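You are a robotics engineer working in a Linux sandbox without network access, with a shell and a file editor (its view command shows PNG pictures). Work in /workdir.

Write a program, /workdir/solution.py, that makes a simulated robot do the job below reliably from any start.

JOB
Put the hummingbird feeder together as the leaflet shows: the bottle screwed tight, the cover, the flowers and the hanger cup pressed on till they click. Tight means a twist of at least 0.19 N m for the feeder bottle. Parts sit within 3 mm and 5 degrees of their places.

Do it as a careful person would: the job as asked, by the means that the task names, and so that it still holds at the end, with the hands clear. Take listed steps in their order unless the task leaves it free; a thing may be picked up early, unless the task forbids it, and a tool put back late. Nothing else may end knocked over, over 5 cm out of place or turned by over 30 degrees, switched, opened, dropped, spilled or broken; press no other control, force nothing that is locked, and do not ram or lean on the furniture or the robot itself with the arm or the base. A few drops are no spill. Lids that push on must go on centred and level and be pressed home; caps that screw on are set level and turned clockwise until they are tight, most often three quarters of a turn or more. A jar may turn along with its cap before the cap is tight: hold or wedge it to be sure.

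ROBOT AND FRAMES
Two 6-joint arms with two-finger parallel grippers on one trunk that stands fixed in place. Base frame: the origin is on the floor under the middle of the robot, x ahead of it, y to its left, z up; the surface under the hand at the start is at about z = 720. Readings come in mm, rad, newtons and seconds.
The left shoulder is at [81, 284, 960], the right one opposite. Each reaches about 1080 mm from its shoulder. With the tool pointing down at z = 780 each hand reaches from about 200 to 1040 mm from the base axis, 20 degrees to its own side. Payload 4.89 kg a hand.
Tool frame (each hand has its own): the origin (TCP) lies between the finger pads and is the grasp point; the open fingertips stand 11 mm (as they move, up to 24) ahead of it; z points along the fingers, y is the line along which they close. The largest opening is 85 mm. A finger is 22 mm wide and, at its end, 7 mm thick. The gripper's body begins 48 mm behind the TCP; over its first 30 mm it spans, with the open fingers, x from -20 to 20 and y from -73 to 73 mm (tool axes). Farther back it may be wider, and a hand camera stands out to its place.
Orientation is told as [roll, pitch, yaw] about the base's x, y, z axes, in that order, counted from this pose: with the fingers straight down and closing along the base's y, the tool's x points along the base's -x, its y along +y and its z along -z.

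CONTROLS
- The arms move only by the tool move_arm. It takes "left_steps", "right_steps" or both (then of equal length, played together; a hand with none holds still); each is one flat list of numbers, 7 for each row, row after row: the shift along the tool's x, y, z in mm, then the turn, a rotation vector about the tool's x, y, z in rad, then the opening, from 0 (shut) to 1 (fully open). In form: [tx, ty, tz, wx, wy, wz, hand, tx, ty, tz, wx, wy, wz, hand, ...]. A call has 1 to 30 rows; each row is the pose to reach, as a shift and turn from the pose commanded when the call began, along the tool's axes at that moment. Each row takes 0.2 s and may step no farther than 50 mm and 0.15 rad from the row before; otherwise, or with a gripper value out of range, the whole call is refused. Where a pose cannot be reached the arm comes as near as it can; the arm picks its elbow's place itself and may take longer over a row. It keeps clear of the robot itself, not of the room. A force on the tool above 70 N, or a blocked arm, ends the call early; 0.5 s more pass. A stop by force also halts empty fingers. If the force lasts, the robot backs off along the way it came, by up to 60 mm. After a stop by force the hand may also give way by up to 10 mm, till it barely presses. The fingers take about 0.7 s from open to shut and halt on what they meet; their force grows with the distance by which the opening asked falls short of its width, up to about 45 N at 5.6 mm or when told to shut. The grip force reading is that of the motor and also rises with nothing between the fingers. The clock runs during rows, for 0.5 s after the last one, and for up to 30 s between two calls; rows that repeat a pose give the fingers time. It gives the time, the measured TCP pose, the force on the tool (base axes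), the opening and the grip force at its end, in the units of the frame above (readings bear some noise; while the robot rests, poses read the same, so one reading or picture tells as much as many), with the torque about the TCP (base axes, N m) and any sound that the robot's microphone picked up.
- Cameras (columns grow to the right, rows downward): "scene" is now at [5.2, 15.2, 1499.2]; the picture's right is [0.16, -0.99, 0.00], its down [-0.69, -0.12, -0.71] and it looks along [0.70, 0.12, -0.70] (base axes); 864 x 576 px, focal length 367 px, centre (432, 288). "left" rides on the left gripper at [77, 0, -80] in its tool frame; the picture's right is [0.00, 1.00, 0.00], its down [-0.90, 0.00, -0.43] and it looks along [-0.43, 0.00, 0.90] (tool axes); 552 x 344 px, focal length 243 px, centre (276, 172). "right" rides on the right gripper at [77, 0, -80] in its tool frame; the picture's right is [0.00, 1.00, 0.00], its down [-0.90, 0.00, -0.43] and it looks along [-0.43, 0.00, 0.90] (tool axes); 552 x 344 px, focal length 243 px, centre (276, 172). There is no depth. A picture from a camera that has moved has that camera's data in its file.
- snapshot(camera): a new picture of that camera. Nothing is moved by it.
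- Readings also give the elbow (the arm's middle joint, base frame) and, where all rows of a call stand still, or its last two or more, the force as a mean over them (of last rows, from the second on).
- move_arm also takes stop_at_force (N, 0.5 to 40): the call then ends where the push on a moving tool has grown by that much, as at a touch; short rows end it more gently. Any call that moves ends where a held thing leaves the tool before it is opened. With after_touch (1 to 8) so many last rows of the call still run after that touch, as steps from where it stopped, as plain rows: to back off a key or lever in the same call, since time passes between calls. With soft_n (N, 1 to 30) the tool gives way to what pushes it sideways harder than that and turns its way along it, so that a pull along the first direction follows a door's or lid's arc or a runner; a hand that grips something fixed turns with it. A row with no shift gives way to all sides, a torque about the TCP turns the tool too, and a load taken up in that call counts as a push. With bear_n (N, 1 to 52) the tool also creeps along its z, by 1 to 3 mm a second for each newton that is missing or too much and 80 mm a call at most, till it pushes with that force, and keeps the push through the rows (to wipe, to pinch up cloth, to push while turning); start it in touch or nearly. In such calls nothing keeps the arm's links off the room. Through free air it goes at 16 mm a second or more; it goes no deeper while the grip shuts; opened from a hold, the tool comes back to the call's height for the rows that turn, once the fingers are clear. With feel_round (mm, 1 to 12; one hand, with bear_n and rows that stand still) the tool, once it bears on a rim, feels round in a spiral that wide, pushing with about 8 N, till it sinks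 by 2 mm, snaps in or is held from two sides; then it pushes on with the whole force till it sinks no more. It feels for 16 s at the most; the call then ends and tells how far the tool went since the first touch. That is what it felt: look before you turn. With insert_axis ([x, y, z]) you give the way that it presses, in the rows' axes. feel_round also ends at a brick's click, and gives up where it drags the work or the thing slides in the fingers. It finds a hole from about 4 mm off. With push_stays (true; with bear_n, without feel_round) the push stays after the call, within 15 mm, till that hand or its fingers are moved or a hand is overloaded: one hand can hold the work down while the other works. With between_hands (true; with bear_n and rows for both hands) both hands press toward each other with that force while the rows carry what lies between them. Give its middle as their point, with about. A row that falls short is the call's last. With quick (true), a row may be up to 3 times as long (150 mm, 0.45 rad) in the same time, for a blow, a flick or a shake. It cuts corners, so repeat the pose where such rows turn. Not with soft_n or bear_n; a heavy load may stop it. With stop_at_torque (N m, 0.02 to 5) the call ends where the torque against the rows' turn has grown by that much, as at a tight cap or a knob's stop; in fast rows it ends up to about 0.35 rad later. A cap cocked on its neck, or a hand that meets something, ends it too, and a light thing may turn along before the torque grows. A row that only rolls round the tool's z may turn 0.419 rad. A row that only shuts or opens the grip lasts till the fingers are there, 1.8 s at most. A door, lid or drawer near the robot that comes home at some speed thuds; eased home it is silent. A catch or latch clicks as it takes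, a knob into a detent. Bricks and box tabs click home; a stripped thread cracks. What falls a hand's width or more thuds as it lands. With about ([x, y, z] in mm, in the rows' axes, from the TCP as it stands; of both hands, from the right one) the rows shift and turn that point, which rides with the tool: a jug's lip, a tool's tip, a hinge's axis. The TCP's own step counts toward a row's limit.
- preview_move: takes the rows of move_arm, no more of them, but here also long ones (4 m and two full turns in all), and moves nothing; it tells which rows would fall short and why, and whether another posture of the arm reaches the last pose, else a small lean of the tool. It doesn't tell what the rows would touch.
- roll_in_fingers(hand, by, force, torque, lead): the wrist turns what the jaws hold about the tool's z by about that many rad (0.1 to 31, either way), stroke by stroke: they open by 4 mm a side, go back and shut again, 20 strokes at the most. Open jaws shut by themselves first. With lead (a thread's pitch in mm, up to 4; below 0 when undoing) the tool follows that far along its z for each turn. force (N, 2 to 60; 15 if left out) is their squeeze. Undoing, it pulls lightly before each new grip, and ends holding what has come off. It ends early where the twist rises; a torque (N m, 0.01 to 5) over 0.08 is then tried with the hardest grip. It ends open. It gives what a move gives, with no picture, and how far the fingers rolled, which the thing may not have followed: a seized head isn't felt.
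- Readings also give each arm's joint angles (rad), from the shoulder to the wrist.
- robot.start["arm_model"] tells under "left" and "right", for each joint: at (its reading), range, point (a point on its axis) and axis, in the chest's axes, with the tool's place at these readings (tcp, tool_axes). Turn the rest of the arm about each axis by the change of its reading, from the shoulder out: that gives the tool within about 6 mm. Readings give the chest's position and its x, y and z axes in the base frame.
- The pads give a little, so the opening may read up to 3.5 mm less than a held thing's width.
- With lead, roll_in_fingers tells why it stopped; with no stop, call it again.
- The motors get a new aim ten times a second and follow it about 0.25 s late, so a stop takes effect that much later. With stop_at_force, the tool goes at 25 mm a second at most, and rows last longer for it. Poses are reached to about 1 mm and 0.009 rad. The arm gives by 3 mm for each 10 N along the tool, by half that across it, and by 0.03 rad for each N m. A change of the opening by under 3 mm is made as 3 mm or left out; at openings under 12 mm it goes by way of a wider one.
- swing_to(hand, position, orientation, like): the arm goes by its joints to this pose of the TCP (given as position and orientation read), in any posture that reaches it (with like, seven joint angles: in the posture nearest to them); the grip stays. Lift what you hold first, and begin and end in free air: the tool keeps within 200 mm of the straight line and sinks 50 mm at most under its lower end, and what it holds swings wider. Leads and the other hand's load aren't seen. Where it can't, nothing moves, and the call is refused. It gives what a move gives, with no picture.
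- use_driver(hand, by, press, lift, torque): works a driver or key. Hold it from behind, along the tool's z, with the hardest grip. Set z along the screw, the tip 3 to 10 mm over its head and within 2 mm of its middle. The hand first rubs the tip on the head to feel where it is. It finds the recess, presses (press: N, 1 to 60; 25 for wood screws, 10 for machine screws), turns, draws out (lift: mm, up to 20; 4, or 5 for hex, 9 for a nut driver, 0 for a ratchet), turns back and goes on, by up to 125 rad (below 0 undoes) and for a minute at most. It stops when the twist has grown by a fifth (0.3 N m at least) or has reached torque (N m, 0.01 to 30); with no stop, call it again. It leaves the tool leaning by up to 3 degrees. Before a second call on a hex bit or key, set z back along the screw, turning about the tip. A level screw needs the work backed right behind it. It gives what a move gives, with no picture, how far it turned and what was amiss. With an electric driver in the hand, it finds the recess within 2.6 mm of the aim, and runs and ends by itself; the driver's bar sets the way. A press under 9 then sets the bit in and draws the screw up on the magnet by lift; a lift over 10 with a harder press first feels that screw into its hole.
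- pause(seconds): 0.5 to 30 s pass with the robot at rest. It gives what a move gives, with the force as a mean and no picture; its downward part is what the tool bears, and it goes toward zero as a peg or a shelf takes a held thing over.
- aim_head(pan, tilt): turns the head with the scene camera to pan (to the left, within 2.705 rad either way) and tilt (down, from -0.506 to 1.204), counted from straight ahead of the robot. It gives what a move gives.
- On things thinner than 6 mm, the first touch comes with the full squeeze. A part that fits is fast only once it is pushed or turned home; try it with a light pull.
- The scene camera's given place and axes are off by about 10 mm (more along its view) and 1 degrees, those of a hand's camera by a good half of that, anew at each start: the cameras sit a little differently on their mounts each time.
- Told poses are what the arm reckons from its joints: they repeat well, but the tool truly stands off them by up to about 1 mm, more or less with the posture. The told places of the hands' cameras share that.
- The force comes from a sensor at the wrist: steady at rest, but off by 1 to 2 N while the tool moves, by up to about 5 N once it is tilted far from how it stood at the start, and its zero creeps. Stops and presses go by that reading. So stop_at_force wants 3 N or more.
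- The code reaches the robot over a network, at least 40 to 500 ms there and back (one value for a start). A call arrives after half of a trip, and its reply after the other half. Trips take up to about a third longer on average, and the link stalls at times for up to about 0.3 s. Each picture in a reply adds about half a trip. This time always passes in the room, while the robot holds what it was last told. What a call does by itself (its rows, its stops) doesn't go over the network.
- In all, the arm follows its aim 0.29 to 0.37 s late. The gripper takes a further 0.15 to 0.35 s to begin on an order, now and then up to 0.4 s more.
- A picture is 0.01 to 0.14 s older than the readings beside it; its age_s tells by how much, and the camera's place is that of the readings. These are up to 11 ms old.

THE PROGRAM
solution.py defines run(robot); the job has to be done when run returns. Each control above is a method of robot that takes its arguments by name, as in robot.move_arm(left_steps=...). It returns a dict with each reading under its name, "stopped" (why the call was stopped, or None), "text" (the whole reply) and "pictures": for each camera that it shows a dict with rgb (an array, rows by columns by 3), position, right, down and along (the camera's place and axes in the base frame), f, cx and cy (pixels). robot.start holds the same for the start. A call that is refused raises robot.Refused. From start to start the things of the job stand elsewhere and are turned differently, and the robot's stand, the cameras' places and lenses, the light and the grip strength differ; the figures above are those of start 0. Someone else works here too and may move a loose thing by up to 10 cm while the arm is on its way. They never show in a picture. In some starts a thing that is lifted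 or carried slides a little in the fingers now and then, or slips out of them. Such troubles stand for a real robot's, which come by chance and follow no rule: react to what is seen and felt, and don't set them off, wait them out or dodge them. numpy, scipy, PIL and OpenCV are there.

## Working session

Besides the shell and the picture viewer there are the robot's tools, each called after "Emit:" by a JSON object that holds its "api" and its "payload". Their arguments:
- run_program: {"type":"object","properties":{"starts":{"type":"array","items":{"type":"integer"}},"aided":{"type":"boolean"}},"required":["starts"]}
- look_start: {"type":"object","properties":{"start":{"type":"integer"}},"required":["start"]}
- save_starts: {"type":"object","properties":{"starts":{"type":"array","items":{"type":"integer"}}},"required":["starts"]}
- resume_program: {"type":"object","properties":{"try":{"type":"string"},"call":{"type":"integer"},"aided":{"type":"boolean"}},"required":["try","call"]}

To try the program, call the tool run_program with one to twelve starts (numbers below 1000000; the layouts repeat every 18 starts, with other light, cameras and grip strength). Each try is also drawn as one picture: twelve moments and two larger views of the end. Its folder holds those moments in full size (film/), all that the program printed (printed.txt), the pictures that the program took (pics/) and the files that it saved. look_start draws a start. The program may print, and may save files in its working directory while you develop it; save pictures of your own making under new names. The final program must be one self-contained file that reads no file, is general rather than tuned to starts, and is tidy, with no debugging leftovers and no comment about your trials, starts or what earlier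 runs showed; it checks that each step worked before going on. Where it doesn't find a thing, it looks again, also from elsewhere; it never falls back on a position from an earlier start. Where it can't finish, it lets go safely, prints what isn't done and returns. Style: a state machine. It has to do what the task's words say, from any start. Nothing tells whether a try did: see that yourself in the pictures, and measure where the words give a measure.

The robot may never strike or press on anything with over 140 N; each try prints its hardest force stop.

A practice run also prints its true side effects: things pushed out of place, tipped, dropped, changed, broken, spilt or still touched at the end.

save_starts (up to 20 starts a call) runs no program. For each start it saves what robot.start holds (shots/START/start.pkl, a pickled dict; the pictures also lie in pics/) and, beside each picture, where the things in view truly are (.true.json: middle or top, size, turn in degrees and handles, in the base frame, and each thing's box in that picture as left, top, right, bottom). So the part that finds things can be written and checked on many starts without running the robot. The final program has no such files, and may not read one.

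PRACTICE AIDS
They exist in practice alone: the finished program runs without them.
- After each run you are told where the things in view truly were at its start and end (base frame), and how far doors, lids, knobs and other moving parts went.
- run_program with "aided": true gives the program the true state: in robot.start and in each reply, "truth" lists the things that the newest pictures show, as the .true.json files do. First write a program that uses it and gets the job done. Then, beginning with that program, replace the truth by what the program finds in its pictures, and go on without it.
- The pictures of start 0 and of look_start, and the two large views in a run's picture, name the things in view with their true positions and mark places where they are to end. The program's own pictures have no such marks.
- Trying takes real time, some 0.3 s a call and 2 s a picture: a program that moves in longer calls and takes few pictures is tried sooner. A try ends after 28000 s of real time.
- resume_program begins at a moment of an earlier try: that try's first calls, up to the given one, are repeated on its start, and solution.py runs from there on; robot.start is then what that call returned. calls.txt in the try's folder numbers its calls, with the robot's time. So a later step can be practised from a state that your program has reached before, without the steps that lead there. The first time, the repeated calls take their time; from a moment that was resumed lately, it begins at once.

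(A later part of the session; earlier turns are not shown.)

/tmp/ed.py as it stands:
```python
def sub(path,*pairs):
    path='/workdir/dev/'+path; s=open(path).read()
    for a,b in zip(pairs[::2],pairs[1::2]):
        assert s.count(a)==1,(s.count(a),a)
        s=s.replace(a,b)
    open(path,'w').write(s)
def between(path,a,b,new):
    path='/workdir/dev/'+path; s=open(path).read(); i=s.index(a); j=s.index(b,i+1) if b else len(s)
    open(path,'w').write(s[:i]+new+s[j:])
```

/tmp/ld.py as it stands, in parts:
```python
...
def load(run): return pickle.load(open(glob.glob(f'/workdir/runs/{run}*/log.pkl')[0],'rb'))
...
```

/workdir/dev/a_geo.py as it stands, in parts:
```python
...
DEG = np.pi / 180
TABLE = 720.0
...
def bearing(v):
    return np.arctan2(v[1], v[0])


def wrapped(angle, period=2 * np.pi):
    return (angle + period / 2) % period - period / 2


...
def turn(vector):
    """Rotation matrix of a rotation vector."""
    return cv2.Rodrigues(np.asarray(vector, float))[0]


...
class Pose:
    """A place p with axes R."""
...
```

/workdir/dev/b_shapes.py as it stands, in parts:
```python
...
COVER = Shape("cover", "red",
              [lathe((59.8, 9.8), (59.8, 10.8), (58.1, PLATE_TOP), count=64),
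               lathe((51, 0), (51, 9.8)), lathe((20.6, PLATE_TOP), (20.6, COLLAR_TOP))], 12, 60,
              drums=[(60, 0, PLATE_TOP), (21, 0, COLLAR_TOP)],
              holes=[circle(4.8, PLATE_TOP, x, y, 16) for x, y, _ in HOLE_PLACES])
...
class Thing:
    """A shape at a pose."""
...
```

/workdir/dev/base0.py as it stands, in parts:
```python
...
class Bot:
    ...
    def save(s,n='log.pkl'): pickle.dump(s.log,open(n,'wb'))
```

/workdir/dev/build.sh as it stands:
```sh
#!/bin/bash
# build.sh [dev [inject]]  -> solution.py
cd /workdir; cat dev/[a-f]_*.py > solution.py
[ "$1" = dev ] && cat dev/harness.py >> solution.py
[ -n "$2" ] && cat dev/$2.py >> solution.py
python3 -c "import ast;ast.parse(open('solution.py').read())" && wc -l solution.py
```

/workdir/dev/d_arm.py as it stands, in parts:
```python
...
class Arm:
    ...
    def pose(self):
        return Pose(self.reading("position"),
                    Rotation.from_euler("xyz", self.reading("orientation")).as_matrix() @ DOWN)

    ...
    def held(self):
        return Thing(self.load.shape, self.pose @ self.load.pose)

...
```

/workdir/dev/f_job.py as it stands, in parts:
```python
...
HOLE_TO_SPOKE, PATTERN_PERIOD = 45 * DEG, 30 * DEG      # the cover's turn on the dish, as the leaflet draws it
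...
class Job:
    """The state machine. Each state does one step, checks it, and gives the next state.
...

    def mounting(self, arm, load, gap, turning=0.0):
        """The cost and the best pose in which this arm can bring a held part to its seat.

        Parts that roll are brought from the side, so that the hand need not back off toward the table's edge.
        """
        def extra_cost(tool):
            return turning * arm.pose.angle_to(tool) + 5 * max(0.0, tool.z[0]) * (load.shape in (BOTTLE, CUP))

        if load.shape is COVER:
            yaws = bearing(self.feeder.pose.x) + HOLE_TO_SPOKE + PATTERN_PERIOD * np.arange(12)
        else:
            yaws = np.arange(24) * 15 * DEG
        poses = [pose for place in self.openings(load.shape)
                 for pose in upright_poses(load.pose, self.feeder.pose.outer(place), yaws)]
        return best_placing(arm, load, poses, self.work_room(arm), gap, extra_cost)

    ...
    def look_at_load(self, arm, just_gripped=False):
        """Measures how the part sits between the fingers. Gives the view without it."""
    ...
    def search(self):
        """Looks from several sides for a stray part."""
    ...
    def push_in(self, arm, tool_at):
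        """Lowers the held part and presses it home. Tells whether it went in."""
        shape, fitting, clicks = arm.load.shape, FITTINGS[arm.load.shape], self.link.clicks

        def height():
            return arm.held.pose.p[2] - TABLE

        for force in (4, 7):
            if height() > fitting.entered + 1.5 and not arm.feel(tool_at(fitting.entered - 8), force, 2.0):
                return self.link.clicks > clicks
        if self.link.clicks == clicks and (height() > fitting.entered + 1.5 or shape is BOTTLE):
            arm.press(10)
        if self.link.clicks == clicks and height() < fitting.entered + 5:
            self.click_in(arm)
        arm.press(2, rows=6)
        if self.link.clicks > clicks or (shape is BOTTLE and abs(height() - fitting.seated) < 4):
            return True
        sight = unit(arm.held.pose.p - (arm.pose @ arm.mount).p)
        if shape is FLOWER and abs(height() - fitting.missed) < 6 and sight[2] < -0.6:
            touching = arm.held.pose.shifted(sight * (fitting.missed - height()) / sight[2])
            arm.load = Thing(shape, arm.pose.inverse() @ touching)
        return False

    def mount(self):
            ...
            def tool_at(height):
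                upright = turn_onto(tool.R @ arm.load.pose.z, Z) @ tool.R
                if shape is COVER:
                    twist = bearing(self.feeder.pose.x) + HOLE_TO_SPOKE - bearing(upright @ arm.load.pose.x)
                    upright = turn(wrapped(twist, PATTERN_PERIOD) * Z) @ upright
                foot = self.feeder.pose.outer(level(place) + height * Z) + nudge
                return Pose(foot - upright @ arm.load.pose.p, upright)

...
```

View /tmp/o.png

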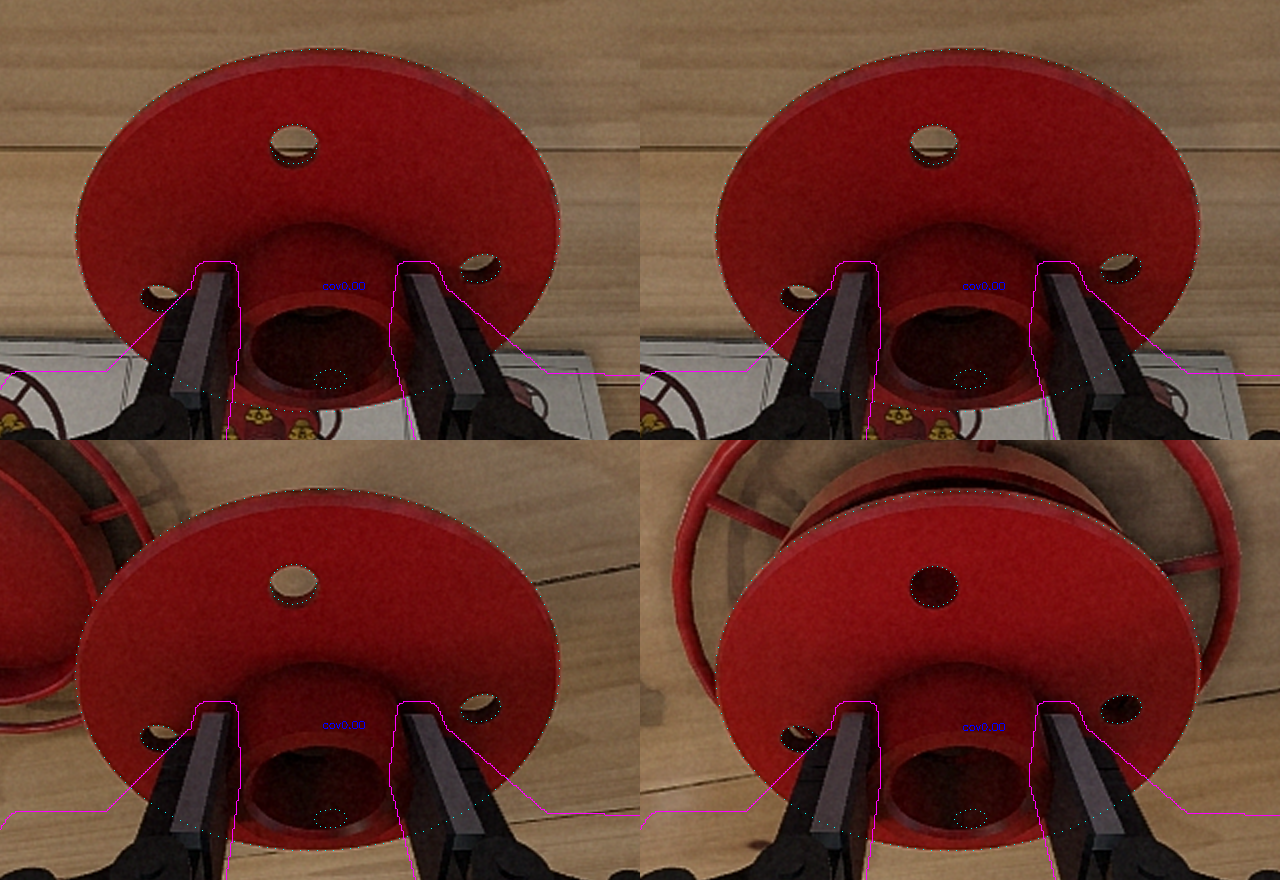

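```bash
cd /workdir; ls runs/056_start4011; cat > solution.py <<'EOF'
def run(robot):
    s = robot.start
    print({k: s[k] for k in ("left_position", "left_orientation", "left_contact_force", "left_torque", "left_finger_gap")})
    r = robot.snapshot(camera="left")
    print([(t["name"], t["centre"], t["yaw"]) for t in r["truth"] if t["name"] in ("feeder dish", "feeder cover")])
EOF
```

```text
calls.txt
film
film.png
pics
printed.txt
solution.py
```

Emit:
{"api": "resume_program", "payload": {"try": "056_start4011", "call": 61, "aided": true}}

```text
start 4011: the program ran to its end; ended at 176 s after 1 calls; force stops 0; side effects: hf cover is still touched; picture: runs/058_start4011/film.png
truly, at the start (base frame, mm): feeder dish middle [881.0, 47.0, 733.0], turned 101.0 degrees; feeder cover middle [889.0, 296.0, 736.0], turned 143.0 degrees; feeder flower middle [876.0, -302.0, 732.0], turned -132.0 degrees; feeder flower middle [560.0, -274.0, 732.0], turned -75.0 degrees; feeder flower middle [667.0, 0.0, 732.0], turned 170.0 degrees; feeder flower middle [760.0, -262.0, 732.0], turned -90.0 degrees; feeder bottle middle [871.0, -188.0, 748.0], turned 101.0 degrees; hanger cup middle [541.0, 284.0, 744.0], turned 95.0 degrees; flower block middle [725.0, -165.0, 729.0], turned -90.0 degrees; bottle block middle [860.0, -120.0, 732.0], turned -90.0 degrees
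truly, at the end (base frame, mm): feeder dish middle [662.0, 139.0, 733.0], turned 99.0 degrees; feeder cover middle [662.0, 139.0, 766.0], turned 134.0 degrees; feeder flower middle [876.0, -302.0, 732.0], turned -132.0 degrees; feeder flower middle [560.0, -274.0, 732.0], turned -75.0 degrees; feeder flower middle [667.0, 0.0, 732.0], turned 170.0 degrees; feeder flower middle [760.0, -262.0, 732.0], turned -90.0 degrees; feeder bottle middle [871.0, -188.0, 748.0], turned 101.0 degrees; hanger cup middle [541.0, 284.0, 744.0], turned 95.0 degrees; flower block middle [725.0, -165.0, 729.0], turned -90.0 degrees; bottle block middle [860.0, -120.0, 732.0], turned -90.0 degrees
{'left_position': [659.3, 139.1, 788.2], 'left_orientation': [-0.009, -0.171, -0.25], 'left_contact_force': [-1.4, -0.3, 0.2], 'left_torque': [0.05, -0.17, 0.0], 'left_finger_gap': 40.8}
[('feeder dish', [662.0, 139.0, 733.0], 99.0), ('feeder cover', [662.0, 139.0, 766.0], 134.0)]
```

Emit:
{"api": "resume_program", "payload": {"try": "056_start4011", "call": 65, "aided": true}}

```text
start 4011: the program ran to its end; ended at 184 s after 1 calls; force stops 0; side effects: none; picture: runs/059_start4011/film.png
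truly, at the start (base frame, mm): feeder dish middle [881.0, 47.0, 733.0], turned 101.0 degrees; feeder cover middle [889.0, 296.0, 736.0], turned 143.0 degrees; feeder flower middle [876.0, -302.0, 732.0], turned -132.0 degrees; feeder flower middle [560.0, -274.0, 732.0], turned -75.0 degrees; feeder flower middle [667.0, 0.0, 732.0], turned 170.0 degrees; feeder flower middle [760.0, -262.0, 732.0], turned -90.0 degrees; feeder bottle middle [871.0, -188.0, 748.0], turned 101.0 degrees; hanger cup middle [541.0, 284.0, 744.0], turned 95.0 degrees; flower block middle [725.0, -165.0, 729.0], turned -90.0 degrees; bottle block middle [860.0, -120.0, 732.0], turned -90.0 degrees
truly, at the end (base frame, mm): feeder dish middle [662.0, 139.0, 733.0], turned 100.0 degrees; feeder cover middle [662.0, 139.0, 756.0], turned 130.0 degrees; feeder flower middle [876.0, -302.0, 732.0], turned -132.0 degrees; feeder flower middle [560.0, -274.0, 732.0], turned -75.0 degrees; feeder flower middle [667.0, 0.0, 732.0], turned 170.0 degrees; feeder flower middle [760.0, -262.0, 732.0], turned -90.0 degrees; feeder bottle middle [871.0, -188.0, 748.0], turned 101.0 degrees; hanger cup middle [541.0, 284.0, 744.0], turned 95.0 degrees; flower block middle [725.0, -165.0, 729.0], turned -90.0 degrees; bottle block middle [860.0, -120.0, 732.0], turned -90.0 degrees
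{'left_position': [659.8, 139.6, 774.2], 'left_orientation': [0.0, -0.176, -0.248], 'left_contact_force': [-0.3, 0.3, 0.6], 'left_torque': [-0.05, -0.02, -0.02], 'left_finger_gap': 59.1}
[('feeder dish', [662.0, 139.0, 733.0], 100.0), ('feeder cover', [662.0, 139.0, 756.0], 130.0)]
```

```bash
cd /workdir; cp versions/v10/solution.py solution.py; ls runs/058_start4011/pics runs/059_start4011/pics; cat runs/058_start4011/calls.txt | tail -5; python3 - <<'EOF'
from PIL import Image
import glob
a=Image.open('/workdir/runs/056_start4011/pics/076_left.png'); b=Image.open(sorted(glob.glob('/workdir/runs/058_start4011/pics/*left.png'))[-1])
o=Image.new('RGB',(1104,344)); o.paste(a,(0,0)); o.paste(b,(552,0)); o.save('/tmp/o.png')
EOF
```

```text
runs/058_start4011/pics:
079_left.json
079_left.png

runs/059_start4011/pics:
085_left.json
085_left.png
58 170.5 s snapshot
59 174.3 s move_arm
60 174.4 s snapshot
61 175.9 s move_arm
62 176.0 s snapshot
```

View /tmp/o.png

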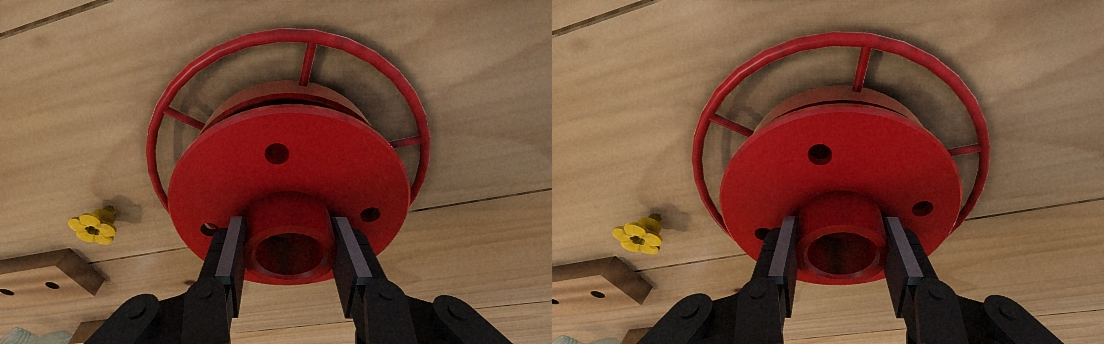

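```bash
cd /workdir; cat > /tmp/e2.py <<'EOF'
exec(open('/tmp/ed.py').read())
sub('f_job.py','''    def mounting(self, arm, load, gap, turning=0.0):
''','''    def cover_twist(self, R):
        """How far a cover with these axes has to turn to lie on the dish as the leaflet draws it."""
        return wrapped(bearing(self.feeder.pose.x) + HOLE_TO_SPOKE - bearing(R[:, 0]), PATTERN_PERIOD)

    def mounting(self, arm, load, gap, turning=0.0):
''','''                    twist = bearing(self.feeder.pose.x) + HOLE_TO_SPOKE - bearing(upright @ arm.load.pose.x)
                    upright = turn(wrapped(twist, PATTERN_PERIOD) * Z) @ upright
''','''                    upright = turn(self.cover_twist(upright @ arm.load.pose.R) * Z) @ upright
''','''                return self.link.clicks > clicks
        if self.link.clicks == clicks and (height()''','''                return self.link.clicks > clicks
        if self.link.clicks == clicks and shape is COVER:
            self.look_at_load(arm)      # it may have slid round in the fingers on the way down
            if abs(self.cover_twist(arm.held.pose.R)) > 2.5 * DEG:
                return False
        if self.link.clicks == clicks and (height()''')
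EOF
python3 /tmp/e2.py; cat dev/harness.py | sed -n 1,91p | cut -c1-200
```

```text
# ==== dev harness
import pickle as _pk, time as _time, traceback as _tb
_LOG=[]; _run=run; _T={}
_NAMES={'feeder dish':'dish','feeder cover':'cover','feeder flower':'flower','feeder bottle':'bottle','hanger cup':'cup'}
_call=Link.call
def _logged(self,control,**a):
    rep=_call(self,control,**a)
    _T['n']=_T.get('n',0)+1
    extra=[l for l in rep['text'].split('\n') if l.strip() and not l.startswith(('clock','left_','right_','chest','head','left joints','right joints','stopped in'))]
    if control=='snapshot':
        _T['truth']=rep.get('truth')
        _LOG.append(dict(n=_T['n'],cam=a['camera'],pic=rep['pictures'][a['camera']],truth=rep.get('truth'),tag=_T.get('state'),
            read={k:v for k,v in self.readings.items() if k.startswith(('left_','right_'))},notes=[]))
    else:
        h='left' if 'left_steps' in a else 'right'
        r=self.readings
        opts={k:v for k,v in a.items() if not k.endswith('steps') and k!='insert_axis'}
        _F.write(f"{_T['n']} t{r['clock']} {control} {h} n{len(a.get(h+'_steps',[]))//7} {opts} p{r[h+'_position']} F{r[h+'_contact_force']} Tz{r[h+'_torque'][2]} gap{r[h+'_finger_gap']} {(rep['stoppe
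    return rep
Link.call=_logged
def _dbg(*a):
    _F.write('   # '+' '.join(str(x) for x in a)+'\n'); _F.flush()
def _cmp(t):
    n=t.shape.name
    c=t.pose.p+t.pose.z*{'dish':13,'cover':16.5,'flower':12,'bottle':80,'cup':29.5,'flower block':9,'bottle block':12,'dish with cover':35.8}.get(t.shape.name,0)
    s=f"{t.shape.name} {c.round(0)} tilt{t.tilt/DEG:.1f} s{t.score:.2f}"
    T=[T for T in _T.get('truth') or [] if _NAMES.get(T['name'],T['name'])==n]
    if T:
        T=min(T,key=lambda T:length(c-T['centre'])); s+=f" ERR{(c-T['centre']).round(1)} truetilt{T['tilt']}"
    if _LOG: _LOG[-1]['notes'].append((t.shape.name,t.pose.p,t.pose.R))
    return s
_detect=detect
def detect(view,shapes,area=TABLE_AREA):
    r=_detect(view,shapes,area)
    if _T.get('state')!='survey':
        _LOG[-1]['camera']=(view.camera.p,view.camera.R)
        for t in r: _dbg('pic',len(_LOG)-1,'det',_cmp(t))
    return r
_strays=detect_strays
def detect_strays(views,shape,near,guesses):
    r=_strays(views,shape,near,guesses)
    _T['truth']=[T for e in _LOG[-len(views):] for T in e['truth'] or []] if views else []
    _LOG[-1]['search']=dict(shape=shape.name,near=near,guesses=[(g.p,g.R) for g in guesses],views=[(v.camera.p,v.camera.R,v.hidden>0.5,v.wood) for v in views])
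    for t in r: _dbg('pic',len(_LOG)-1,'stray',_cmp(t),'propped' if t.propped else '')
    seen={(tuple(T['centre']),T['tilt']) for T in _T['truth'] if _NAMES.get(T['name'])==shape.name}
    _dbg('true',shape.name,sorted(seen)[:6],len(views),'views')
    return r
_fit_held=fit_held
def fit_held(view,shape,tool,expected,*a,**k):
    f=_fit_held(view,shape,tool,expected,*a,**k); _LOG[-1]['camera']=(view.camera.p,view.camera.R)
    _LOG[-1]['expected']=(shape.name,expected.p,expected.R)
    _dbg('pic',len(_LOG)-1,'held',_cmp(Thing(shape,f.pose,f.support)),f'seen{f.seen:.2f} surp{f.surprise:.1f} dfoot',((f.pose.p-expected.p)@tool.R).round(1),'dang',round(angle_between(f.pose.z,expecte
    _T['foot']=(f.pose.p,tool,shape)
    return f
def _wrap(name):
    f=getattr(Job,name)
    def g(self,*a,**k):
        _T['state']=name; _dbg('STATE',name,f'cpu{_time.process_time():.0f}')
        try: r=f(self,*a,**k)
        except Setback: raise
        except Exception: print('BUG',_tb.format_exc()[-500:]); raise
        if name=='survey':
            _T['truth']=[T for e in _LOG for T in e['truth'] or []]
            for t in self.things: _dbg('map',_cmp(t))
            for arm in self.arms: _dbg('mount',arm.name,arm.mount.p.round(2),turn_vector(arm.mount.R).round(4))
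        return r
    g.__name__=name
    setattr(Job,name,g)
for _n in Job.STATES if hasattr(Job,'STATES') else ('survey','search','choose','approach','pick','lift','press_home','lay_down','mount','screw','inspect','recover','finish'):
    if hasattr(Job,_n): _wrap(_n)
def _off(job):
    if not _T.get('foot'): return ''
    p,tool,shape=_T.pop('foot'); hs=job.feeder.pose.outer(np.array(HOLE_PLACES if shape is FLOWER else [0*X]))
    d=min((level(p-h) for h in hs),key=length); a=unit(level(tool.x))
    return f'off x{d@a:.2f} y{d@np.cross(Z,a):.2f} z{p[2]-TABLE:.1f}'
_see=Job.track_feeder
def _track(self,view,*a,**k):
    r=_see(self,view,*a,**k); _LOG[-1]['camera']=(view.camera.p,view.camera.R)
    _dbg('pic',len(_LOG)-1,'feeder',r,_cmp(self.feeder),f'yaw{bearing(self.feeder.pose.x)/DEG:.1f}',_off(self)); return r
Job.track_feeder=_track
def run(robot):
    global _F
    _F=open('trace.txt','w')
    import builtins; _p=builtins.print
    globals()['print']=lambda *a:(_p(*a),_dbg('PRINT',*a))
    try: _run(robot)
    except Exception: _p(_tb.format_exc()[-900:]); _dbg(_tb.format_exc())
    finally: _pk.dump(_LOG,open('log.pkl','wb'))
```

```bash
cd /workdir; cat > dev/twist.py <<'EOF'

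# ==== dev: the first line-up of the cover is spoilt by 5 degrees; stops after the cover
_TW={}
_line_up=Job.line_up
def _tw_line_up(self,arm,tool_at):
    _line_up(self,arm,tool_at)
    if not _TW:
        _TW['done']=1; arm.load=Thing(COVER,Pose(arm.load.pose.p,arm.load.pose.R@turn(5*DEG*Z)))
Job.line_up=_tw_line_up
_push_in=Job.push_in
def _tw_push(self,arm,tool_at):
    r=_push_in(self,arm,tool_at); print('push_in',r,round(self.cover_twist(arm.held.pose.R)/DEG,1),round(arm.held.pose.p[2]-TABLE,1)); return r
Job.push_in=_tw_push
_release=Job.release
def release(self):
    _release(self); return self.finish
Job.release=release
EOF
dev/build.sh dev twist
```

```text
2237 solution.py
```

Emit:
{"api": "run_program", "payload": {"starts": [4013,4014,4015,4016,4017,4018], "aided": true}}

```text
start 4013: the program ran to its end; ended at 211 s after 79 calls; force stops 0; side effects: none; picture: runs/060_start4013/film.png
truly, at the start (base frame, mm): feeder dish middle [880.0, 195.0, 733.0], turned 92.0 degrees; feeder cover middle [751.0, 414.0, 736.0], turned -47.0 degrees; feeder flower middle [582.0, 51.0, 732.0], turned -157.0 degrees; feeder flower middle [730.0, 158.0, 732.0], turned 157.0 degrees; feeder flower middle [724.0, 30.0, 732.0], turned 168.0 degrees; feeder flower middle [815.0, 71.0, 732.0], turned -27.0 degrees; feeder bottle middle [991.0, 15.0, 748.0], turned 5.0 degrees; hanger cup middle [766.0, 575.0, 744.0], turned -49.0 degrees; flower block middle [775.0, -65.0, 729.0], turned -90.0 degrees
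truly, at the end (base frame, mm): feeder dish middle [622.0, -103.0, 733.0], turned 82.0 degrees; feeder cover middle [622.0, -103.0, 756.0], turned -69.0 degrees; feeder flower middle [582.0, 51.0, 732.0], turned -157.0 degrees; feeder flower middle [730.0, 158.0, 732.0], turned 157.0 degrees; feeder flower middle [724.0, 30.0, 732.0], turned 168.0 degrees; feeder flower middle [815.0, 71.0, 732.0], turned -27.0 degrees; feeder bottle middle [991.0, 15.0, 748.0], turned 5.0 degrees; hanger cup middle [766.0, 575.0, 744.0], turned -49.0 degrees
push_in False 3.7 20.8
push_in True 0.0 19.4
the cover is pressed home
not done: 4 flowers are not in; the bottle is not screwed tight; the hanger cup is not on

start 4014: the program ran to its end; ended at 208 s after 80 calls; force stops 0; side effects: none; picture: runs/060_start4014/film.png
truly, at the start (base frame, mm): feeder dish middle [889.0, 127.0, 733.0], turned -84.0 degrees; feeder cover middle [624.0, 499.0, 736.0], turned 126.0 degrees; feeder flower middle [762.0, 29.0, 732.0], turned 82.0 degrees; feeder flower middle [931.0, -176.0, 732.0], turned 179.0 degrees; feeder flower middle [880.0, -151.0, 732.0], turned -11.0 degrees; feeder flower middle [672.0, -232.0, 732.0], turned 130.0 degrees; feeder bottle middle [685.0, 131.0, 748.0], turned -125.0 degrees; hanger cup middle [800.0, 313.0, 744.0], turned -146.0 degrees; flower block middle [725.0, -115.0, 729.0], turned -90.0 degrees; bottle block middle [860.0, -70.0, 732.0], turned -90.0 degrees; leaflet middle [1111.0, 359.0, 853.0], turned -86.0 degrees
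truly, at the end (base frame, mm): feeder dish middle [581.0, 16.0, 733.0], turned -98.0 degrees; feeder cover middle [581.0, 16.0, 756.0], turned 112.0 degrees; feeder flower middle [762.0, 29.0, 732.0], turned 82.0 degrees; feeder flower middle [931.0, -176.0, 732.0], turned 179.0 degrees; feeder flower middle [880.0, -151.0, 732.0], turned -11.0 degrees; feeder flower middle [672.0, -232.0, 732.0], turned 130.0 degrees; feeder bottle middle [685.0, 131.0, 748.0], turned -125.0 degrees; hanger cup middle [800.0, 313.0, 744.0], turned -146.0 degrees
push_in False 3.3 21.0
push_in True 0.2 17.7
the cover is pressed home
not done: 4 flowers are not in; the bottle is not screwed tight; the hanger cup is not on

start 4015: the program ran to its end; ended at 213 s after 79 calls; force stops 0; side effects: none; picture: runs/060_start4015/film.png
truly, at the start (base frame, mm): feeder dish middle [723.0, 312.0, 733.0], turned -47.0 degrees; feeder cover middle [956.0, 282.0, 736.0], turned 78.0 degrees; feeder flower middle [657.0, 18.0, 732.0], turned 119.0 degrees; feeder flower middle [852.0, -332.0, 732.0], turned 161.0 degrees; feeder flower middle [703.0, -181.0, 732.0], turned 139.0 degrees; feeder flower middle [926.0, -310.0, 732.0], turned -144.0 degrees; feeder bottle middle [957.0, 37.0, 748.0], turned -23.0 degrees; hanger cup middle [891.0, 513.0, 744.0], turned 153.0 degrees; flower block middle [825.0, -165.0, 729.0], turned -90.0 degrees
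truly, at the end (base frame, mm): feeder dish middle [661.0, 161.0, 733.0], turned -59.0 degrees; feeder cover middle [661.0, 161.0, 756.0], turned 61.0 degrees; feeder flower middle [657.0, 18.0, 732.0], turned 119.0 degrees; feeder flower middle [852.0, -332.0, 732.0], turned 161.0 degrees; feeder flower middle [703.0, -181.0, 732.0], turned 139.0 degrees; feeder flower middle [926.0, -310.0, 732.0], turned -144.0 degrees; feeder bottle middle [957.0, 37.0, 748.0], turned -23.0 degrees; hanger cup middle [891.0, 513.0, 744.0], turned 153.0 degrees
push_in False 3.6 21.0
push_in True -0.2 17.2
the cover is pressed home
not done: 4 flowers are not in; the bottle is not screwed tight; the hanger cup is not on

start 4016: the program ran to its end; ended at 212 s after 79 calls; force stops 0; side effects: none; picture: runs/060_start4016/film.png
truly, at the start (base frame, mm): feeder dish middle [791.0, 122.0, 733.0], turned -118.0 degrees; feeder cover middle [582.0, 233.0, 736.0], turned 150.0 degrees; feeder flower middle [627.0, 13.0, 732.0], turned -56.0 degrees; feeder flower middle [912.0, -231.0, 732.0], turned -18.0 degrees; feeder flower middle [763.0, -251.0, 732.0], turned -86.0 degrees; feeder flower middle [613.0, -239.0, 732.0], turned -41.0 degrees; feeder bottle middle [833.0, -338.0, 748.0], turned 65.0 degrees; hanger cup middle [796.0, 435.0, 744.0], turned -42.0 degrees; flower block middle [675.0, -165.0, 729.0], turned -90.0 degrees
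truly, at the end (base frame, mm): feeder dish middle [741.0, 100.0, 733.0], turned -141.0 degrees; feeder cover middle [741.0, 100.0, 756.0], turned 159.0 degrees; feeder flower middle [627.0, 13.0, 732.0], turned -56.0 degrees; feeder flower middle [912.0, -231.0, 732.0], turned -18.0 degrees; feeder flower middle [763.0, -251.0, 732.0], turned -86.0 degrees; feeder flower middle [613.0, -239.0, 732.0], turned -41.0 degrees; feeder bottle middle [833.0, -338.0, 748.0], turned 65.0 degrees; hanger cup middle [796.0, 435.0, 744.0], turned -42.0 degrees
push_in False 3.2 20.8
push_in True 0.1 19.5
the cover is pressed home
not done: 4 flowers are not in; the bottle is not screwed tight; the hanger cup is not on

start 4017: the program ran to its end; ended at 198 s after 79 calls; force stops 0; side effects: none; picture: runs/060_start4017/film.png
truly, at the start (base frame, mm): feeder dish middle [822.0, 170.0, 733.0], turned 30.0 degrees; feeder cover middle [627.0, 278.0, 736.0], turned 4.0 degrees; feeder flower middle [905.0, -144.0, 732.0], turned 136.0 degrees; feeder flower middle [896.0, -1.0, 732.0], turned -67.0 degrees; feeder flower middle [677.0, 16.0, 732.0], turned 159.0 degrees; feeder flower middle [841.0, -229.0, 732.0], turned 47.0 degrees; feeder bottle middle [744.0, -81.0, 748.0], turned 1.0 degrees; hanger cup middle [647.0, 158.0, 744.0], turned 165.0 degrees; flower block middle [675.0, -115.0, 729.0], turned -90.0 degrees; bottle block middle [810.0, -70.0, 732.0], turned -90.0 degrees; leaflet middle [1056.0, 266.0, 853.0], turned -91.0 degrees
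truly, at the end (base frame, mm): feeder dish middle [540.0, 59.0, 733.0], turned 39.0 degrees; feeder cover middle [540.0, 59.0, 756.0], turned 9.0 degrees; feeder flower middle [905.0, -144.0, 732.0], turned 136.0 degrees; feeder flower middle [896.0, -1.0, 732.0], turned -67.0 degrees; feeder flower middle [677.0, 16.0, 732.0], turned 159.0 degrees; feeder flower middle [841.0, -229.0, 732.0], turned 47.0 degrees; feeder bottle middle [744.0, -81.0, 748.0], turned 1.0 degrees; hanger cup middle [647.0, 158.0, 744.0], turned 165.0 degrees
push_in False 3.3 20.7
push_in True 0.5 18.3
the cover is pressed home
not done: 4 flowers are not in; the bottle is not screwed tight; the hanger cup is not on

start 4018: the program ran to its end; ended at 198 s after 79 calls; force stops 0; side effects: none; picture: runs/060_start4018/film.png
truly, at the start (base frame, mm): feeder dish middle [775.0, 20.0, 733.0], turned -109.0 degrees; feeder cover middle [911.0, 243.0, 736.0], turned 166.0 degrees; feeder flower middle [1030.0, -131.0, 732.0], turned -121.0 degrees; feeder flower middle [650.0, -157.0, 732.0], turned -179.0 degrees; feeder flower middle [934.0, -173.0, 732.0], turned -112.0 degrees; feeder flower middle [665.0, -294.0, 732.0], turned 77.0 degrees; feeder bottle middle [918.0, -307.0, 748.0], turned 142.0 degrees; hanger cup middle [678.0, 334.0, 744.0], turned -18.0 degrees; flower block middle [725.0, -215.0, 729.0], turned -90.0 degrees; bottle block middle [860.0, -170.0, 732.0], turned -90.0 degrees
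truly, at the end (base frame, mm): feeder dish middle [662.0, 59.0, 733.0], turned -80.0 degrees; feeder cover middle [662.0, 59.0, 756.0], turned 160.0 degrees; feeder flower middle [1030.0, -131.0, 732.0], turned -121.0 degrees; feeder flower middle [650.0, -157.0, 732.0], turned -179.0 degrees; feeder flower middle [934.0, -173.0, 732.0], turned -112.0 degrees; feeder flower middle [665.0, -294.0, 732.0], turned 77.0 degrees; feeder bottle middle [918.0, -307.0, 748.0], turned 142.0 degrees; hanger cup middle [678.0, 334.0, 744.0], turned -18.0 degrees
push_in False 3.7 21.2
push_in True 0.2 17.7
the cover is pressed home
not done: 4 flowers are not in; the bottle is not screwed tight; the hanger cup is not on
```

```bash
cd /workdir; mkdir -p versions/v11; cp dev/[a-f]_*.py versions/v11/; dev/build.sh; cp solution.py versions/v11/
for d in runs/02[0-3679]* runs/030* runs/044* runs/053* runs/057*; do [ -f $d/trace.txt ] || continue; grep -q INJECT $d/trace.txt && continue; python3 - $d <<'EOF'
import sys,re,pickle
d=sys.argv[1]; L=open(d+'/trace.txt').read().split('\n')
for i,l in enumerate(L):
    if 'slipped out' in l and 'PRINT' in l:
        j=max(k for k in range(i) if 'STATE lift' in L[k] or 'STATE pick' in L[k])
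        P=[re.search(r' t([\d.]+) .*? p\[(.*?)\]',x) for x in L[j-4:i] if x and x[0].isdigit()]
        P=[(float(m[1]),[round(float(c)) for c in m[2].split(',')]) for m in P if m]
        mv=[x for x in L[j:i] if 'left the tool' in x]
        m=re.search(r' t([\d.]+) .*? p\[(.*?)\]',mv[-1]) if mv else None
        fe=[x for x in L[:i] if ' feeder ' in x]
        print(d[5:],l.split('PRINT')[1][:24],'pick',P[0][1] if P else None,'slip',m and [round(float(c)) for c in m[2].split(',')],'dt',m and round(float(m[1])-P[0][0]),'feeder',fe and re.search(r'dish (\[.*?\])',fe[-1])[1])
EOF
done
```

```text
2129 solution.py
022_start30  lay_down: the dish has  pick [838, 115, 836] slip [598, 28, 793] dt 14 feeder []
022_start46  lay_down: the flower ha pick [449, -600, 1080] slip [741, 340, 786] dt 21 feeder [681. 122. 733.]
026_start54  lift: the bottle has sl pick [631, 168, 827] slip [631, 168, 826] dt 11 feeder [581.  17. 733.]
026_start67  lift: the dish has slip pick [907, 168, 836] slip [907, 167, 835] dt 9 feeder []
026_start67  lift: the dish has slip pick [901, 174, 836] slip [902, 174, 836] dt 9 feeder []
027_start71  lift: the cover has sli pick [759, 416, 836] slip [759, 416, 837] dt 10 feeder []
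027_start71  mount: the cup has slip pick [787, 551, 827] slip [720, 462, 867] dt 13 feeder [584. 198. 733.]
029_start2009  lift: the flower has sl pick [707, -114, 835] slip [706, -114, 836] dt 9 feeder [581. 181. 733.]
029_start2012  lay_down: the dish has  pick [731, 294, 836] slip [634, 203, 836] dt 10 feeder []
029_start2012  mount: the cup has slip pick [866, 484, 826] slip [652, 313, 926] dt 13 feeder [698. 203. 733.]
030_start3006  mount: the flower has s pick [680, -232, 836] slip [638, -74, 835] dt 13 feeder [580.  19. 733.]
030_start3009  lift: the dish has slip pick [804, 117, 835] slip [804, 117, 836] dt 8 feeder []
030_start3014  mount: the cover has sl pick [899, 396, 836] slip [769, 342, 836] dt 13 feeder []
044_start3037  mount: the cover has sl pick [723, 323, 836] slip [666, 282, 838] dt 15 feeder []
053_start3024  mount: the cover has sl pick [633, 501, 837] slip [639, 341, 836] dt 13 feeder []
053_start3024  mount: the flower has s pick [924, -176, 835] slip [837, -121, 838] dt 12 feeder [581.  18. 733.]
053_start3028  lift: the dish has slip pick [739, -24, 836] slip [739, -24, 835] dt 11 feeder []
057_start4007  lift: the flower has sl pick [950, 26, 835] slip [950, 27, 836] dt 10 feeder [601. 199. 733.]
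057_start4011  lift: the dish has slip pick [853, -3, 835] slip None dt None feeder []
057_start4011  lay_down: the dish has  pick [854, -4, 836] slip [728, 50, 836] dt 12 feeder []
057_start4011  lift: the flower has sl pick [673, 3, 835] slip [673, 4, 836] dt 9 feeder [661. 138. 733.]
```

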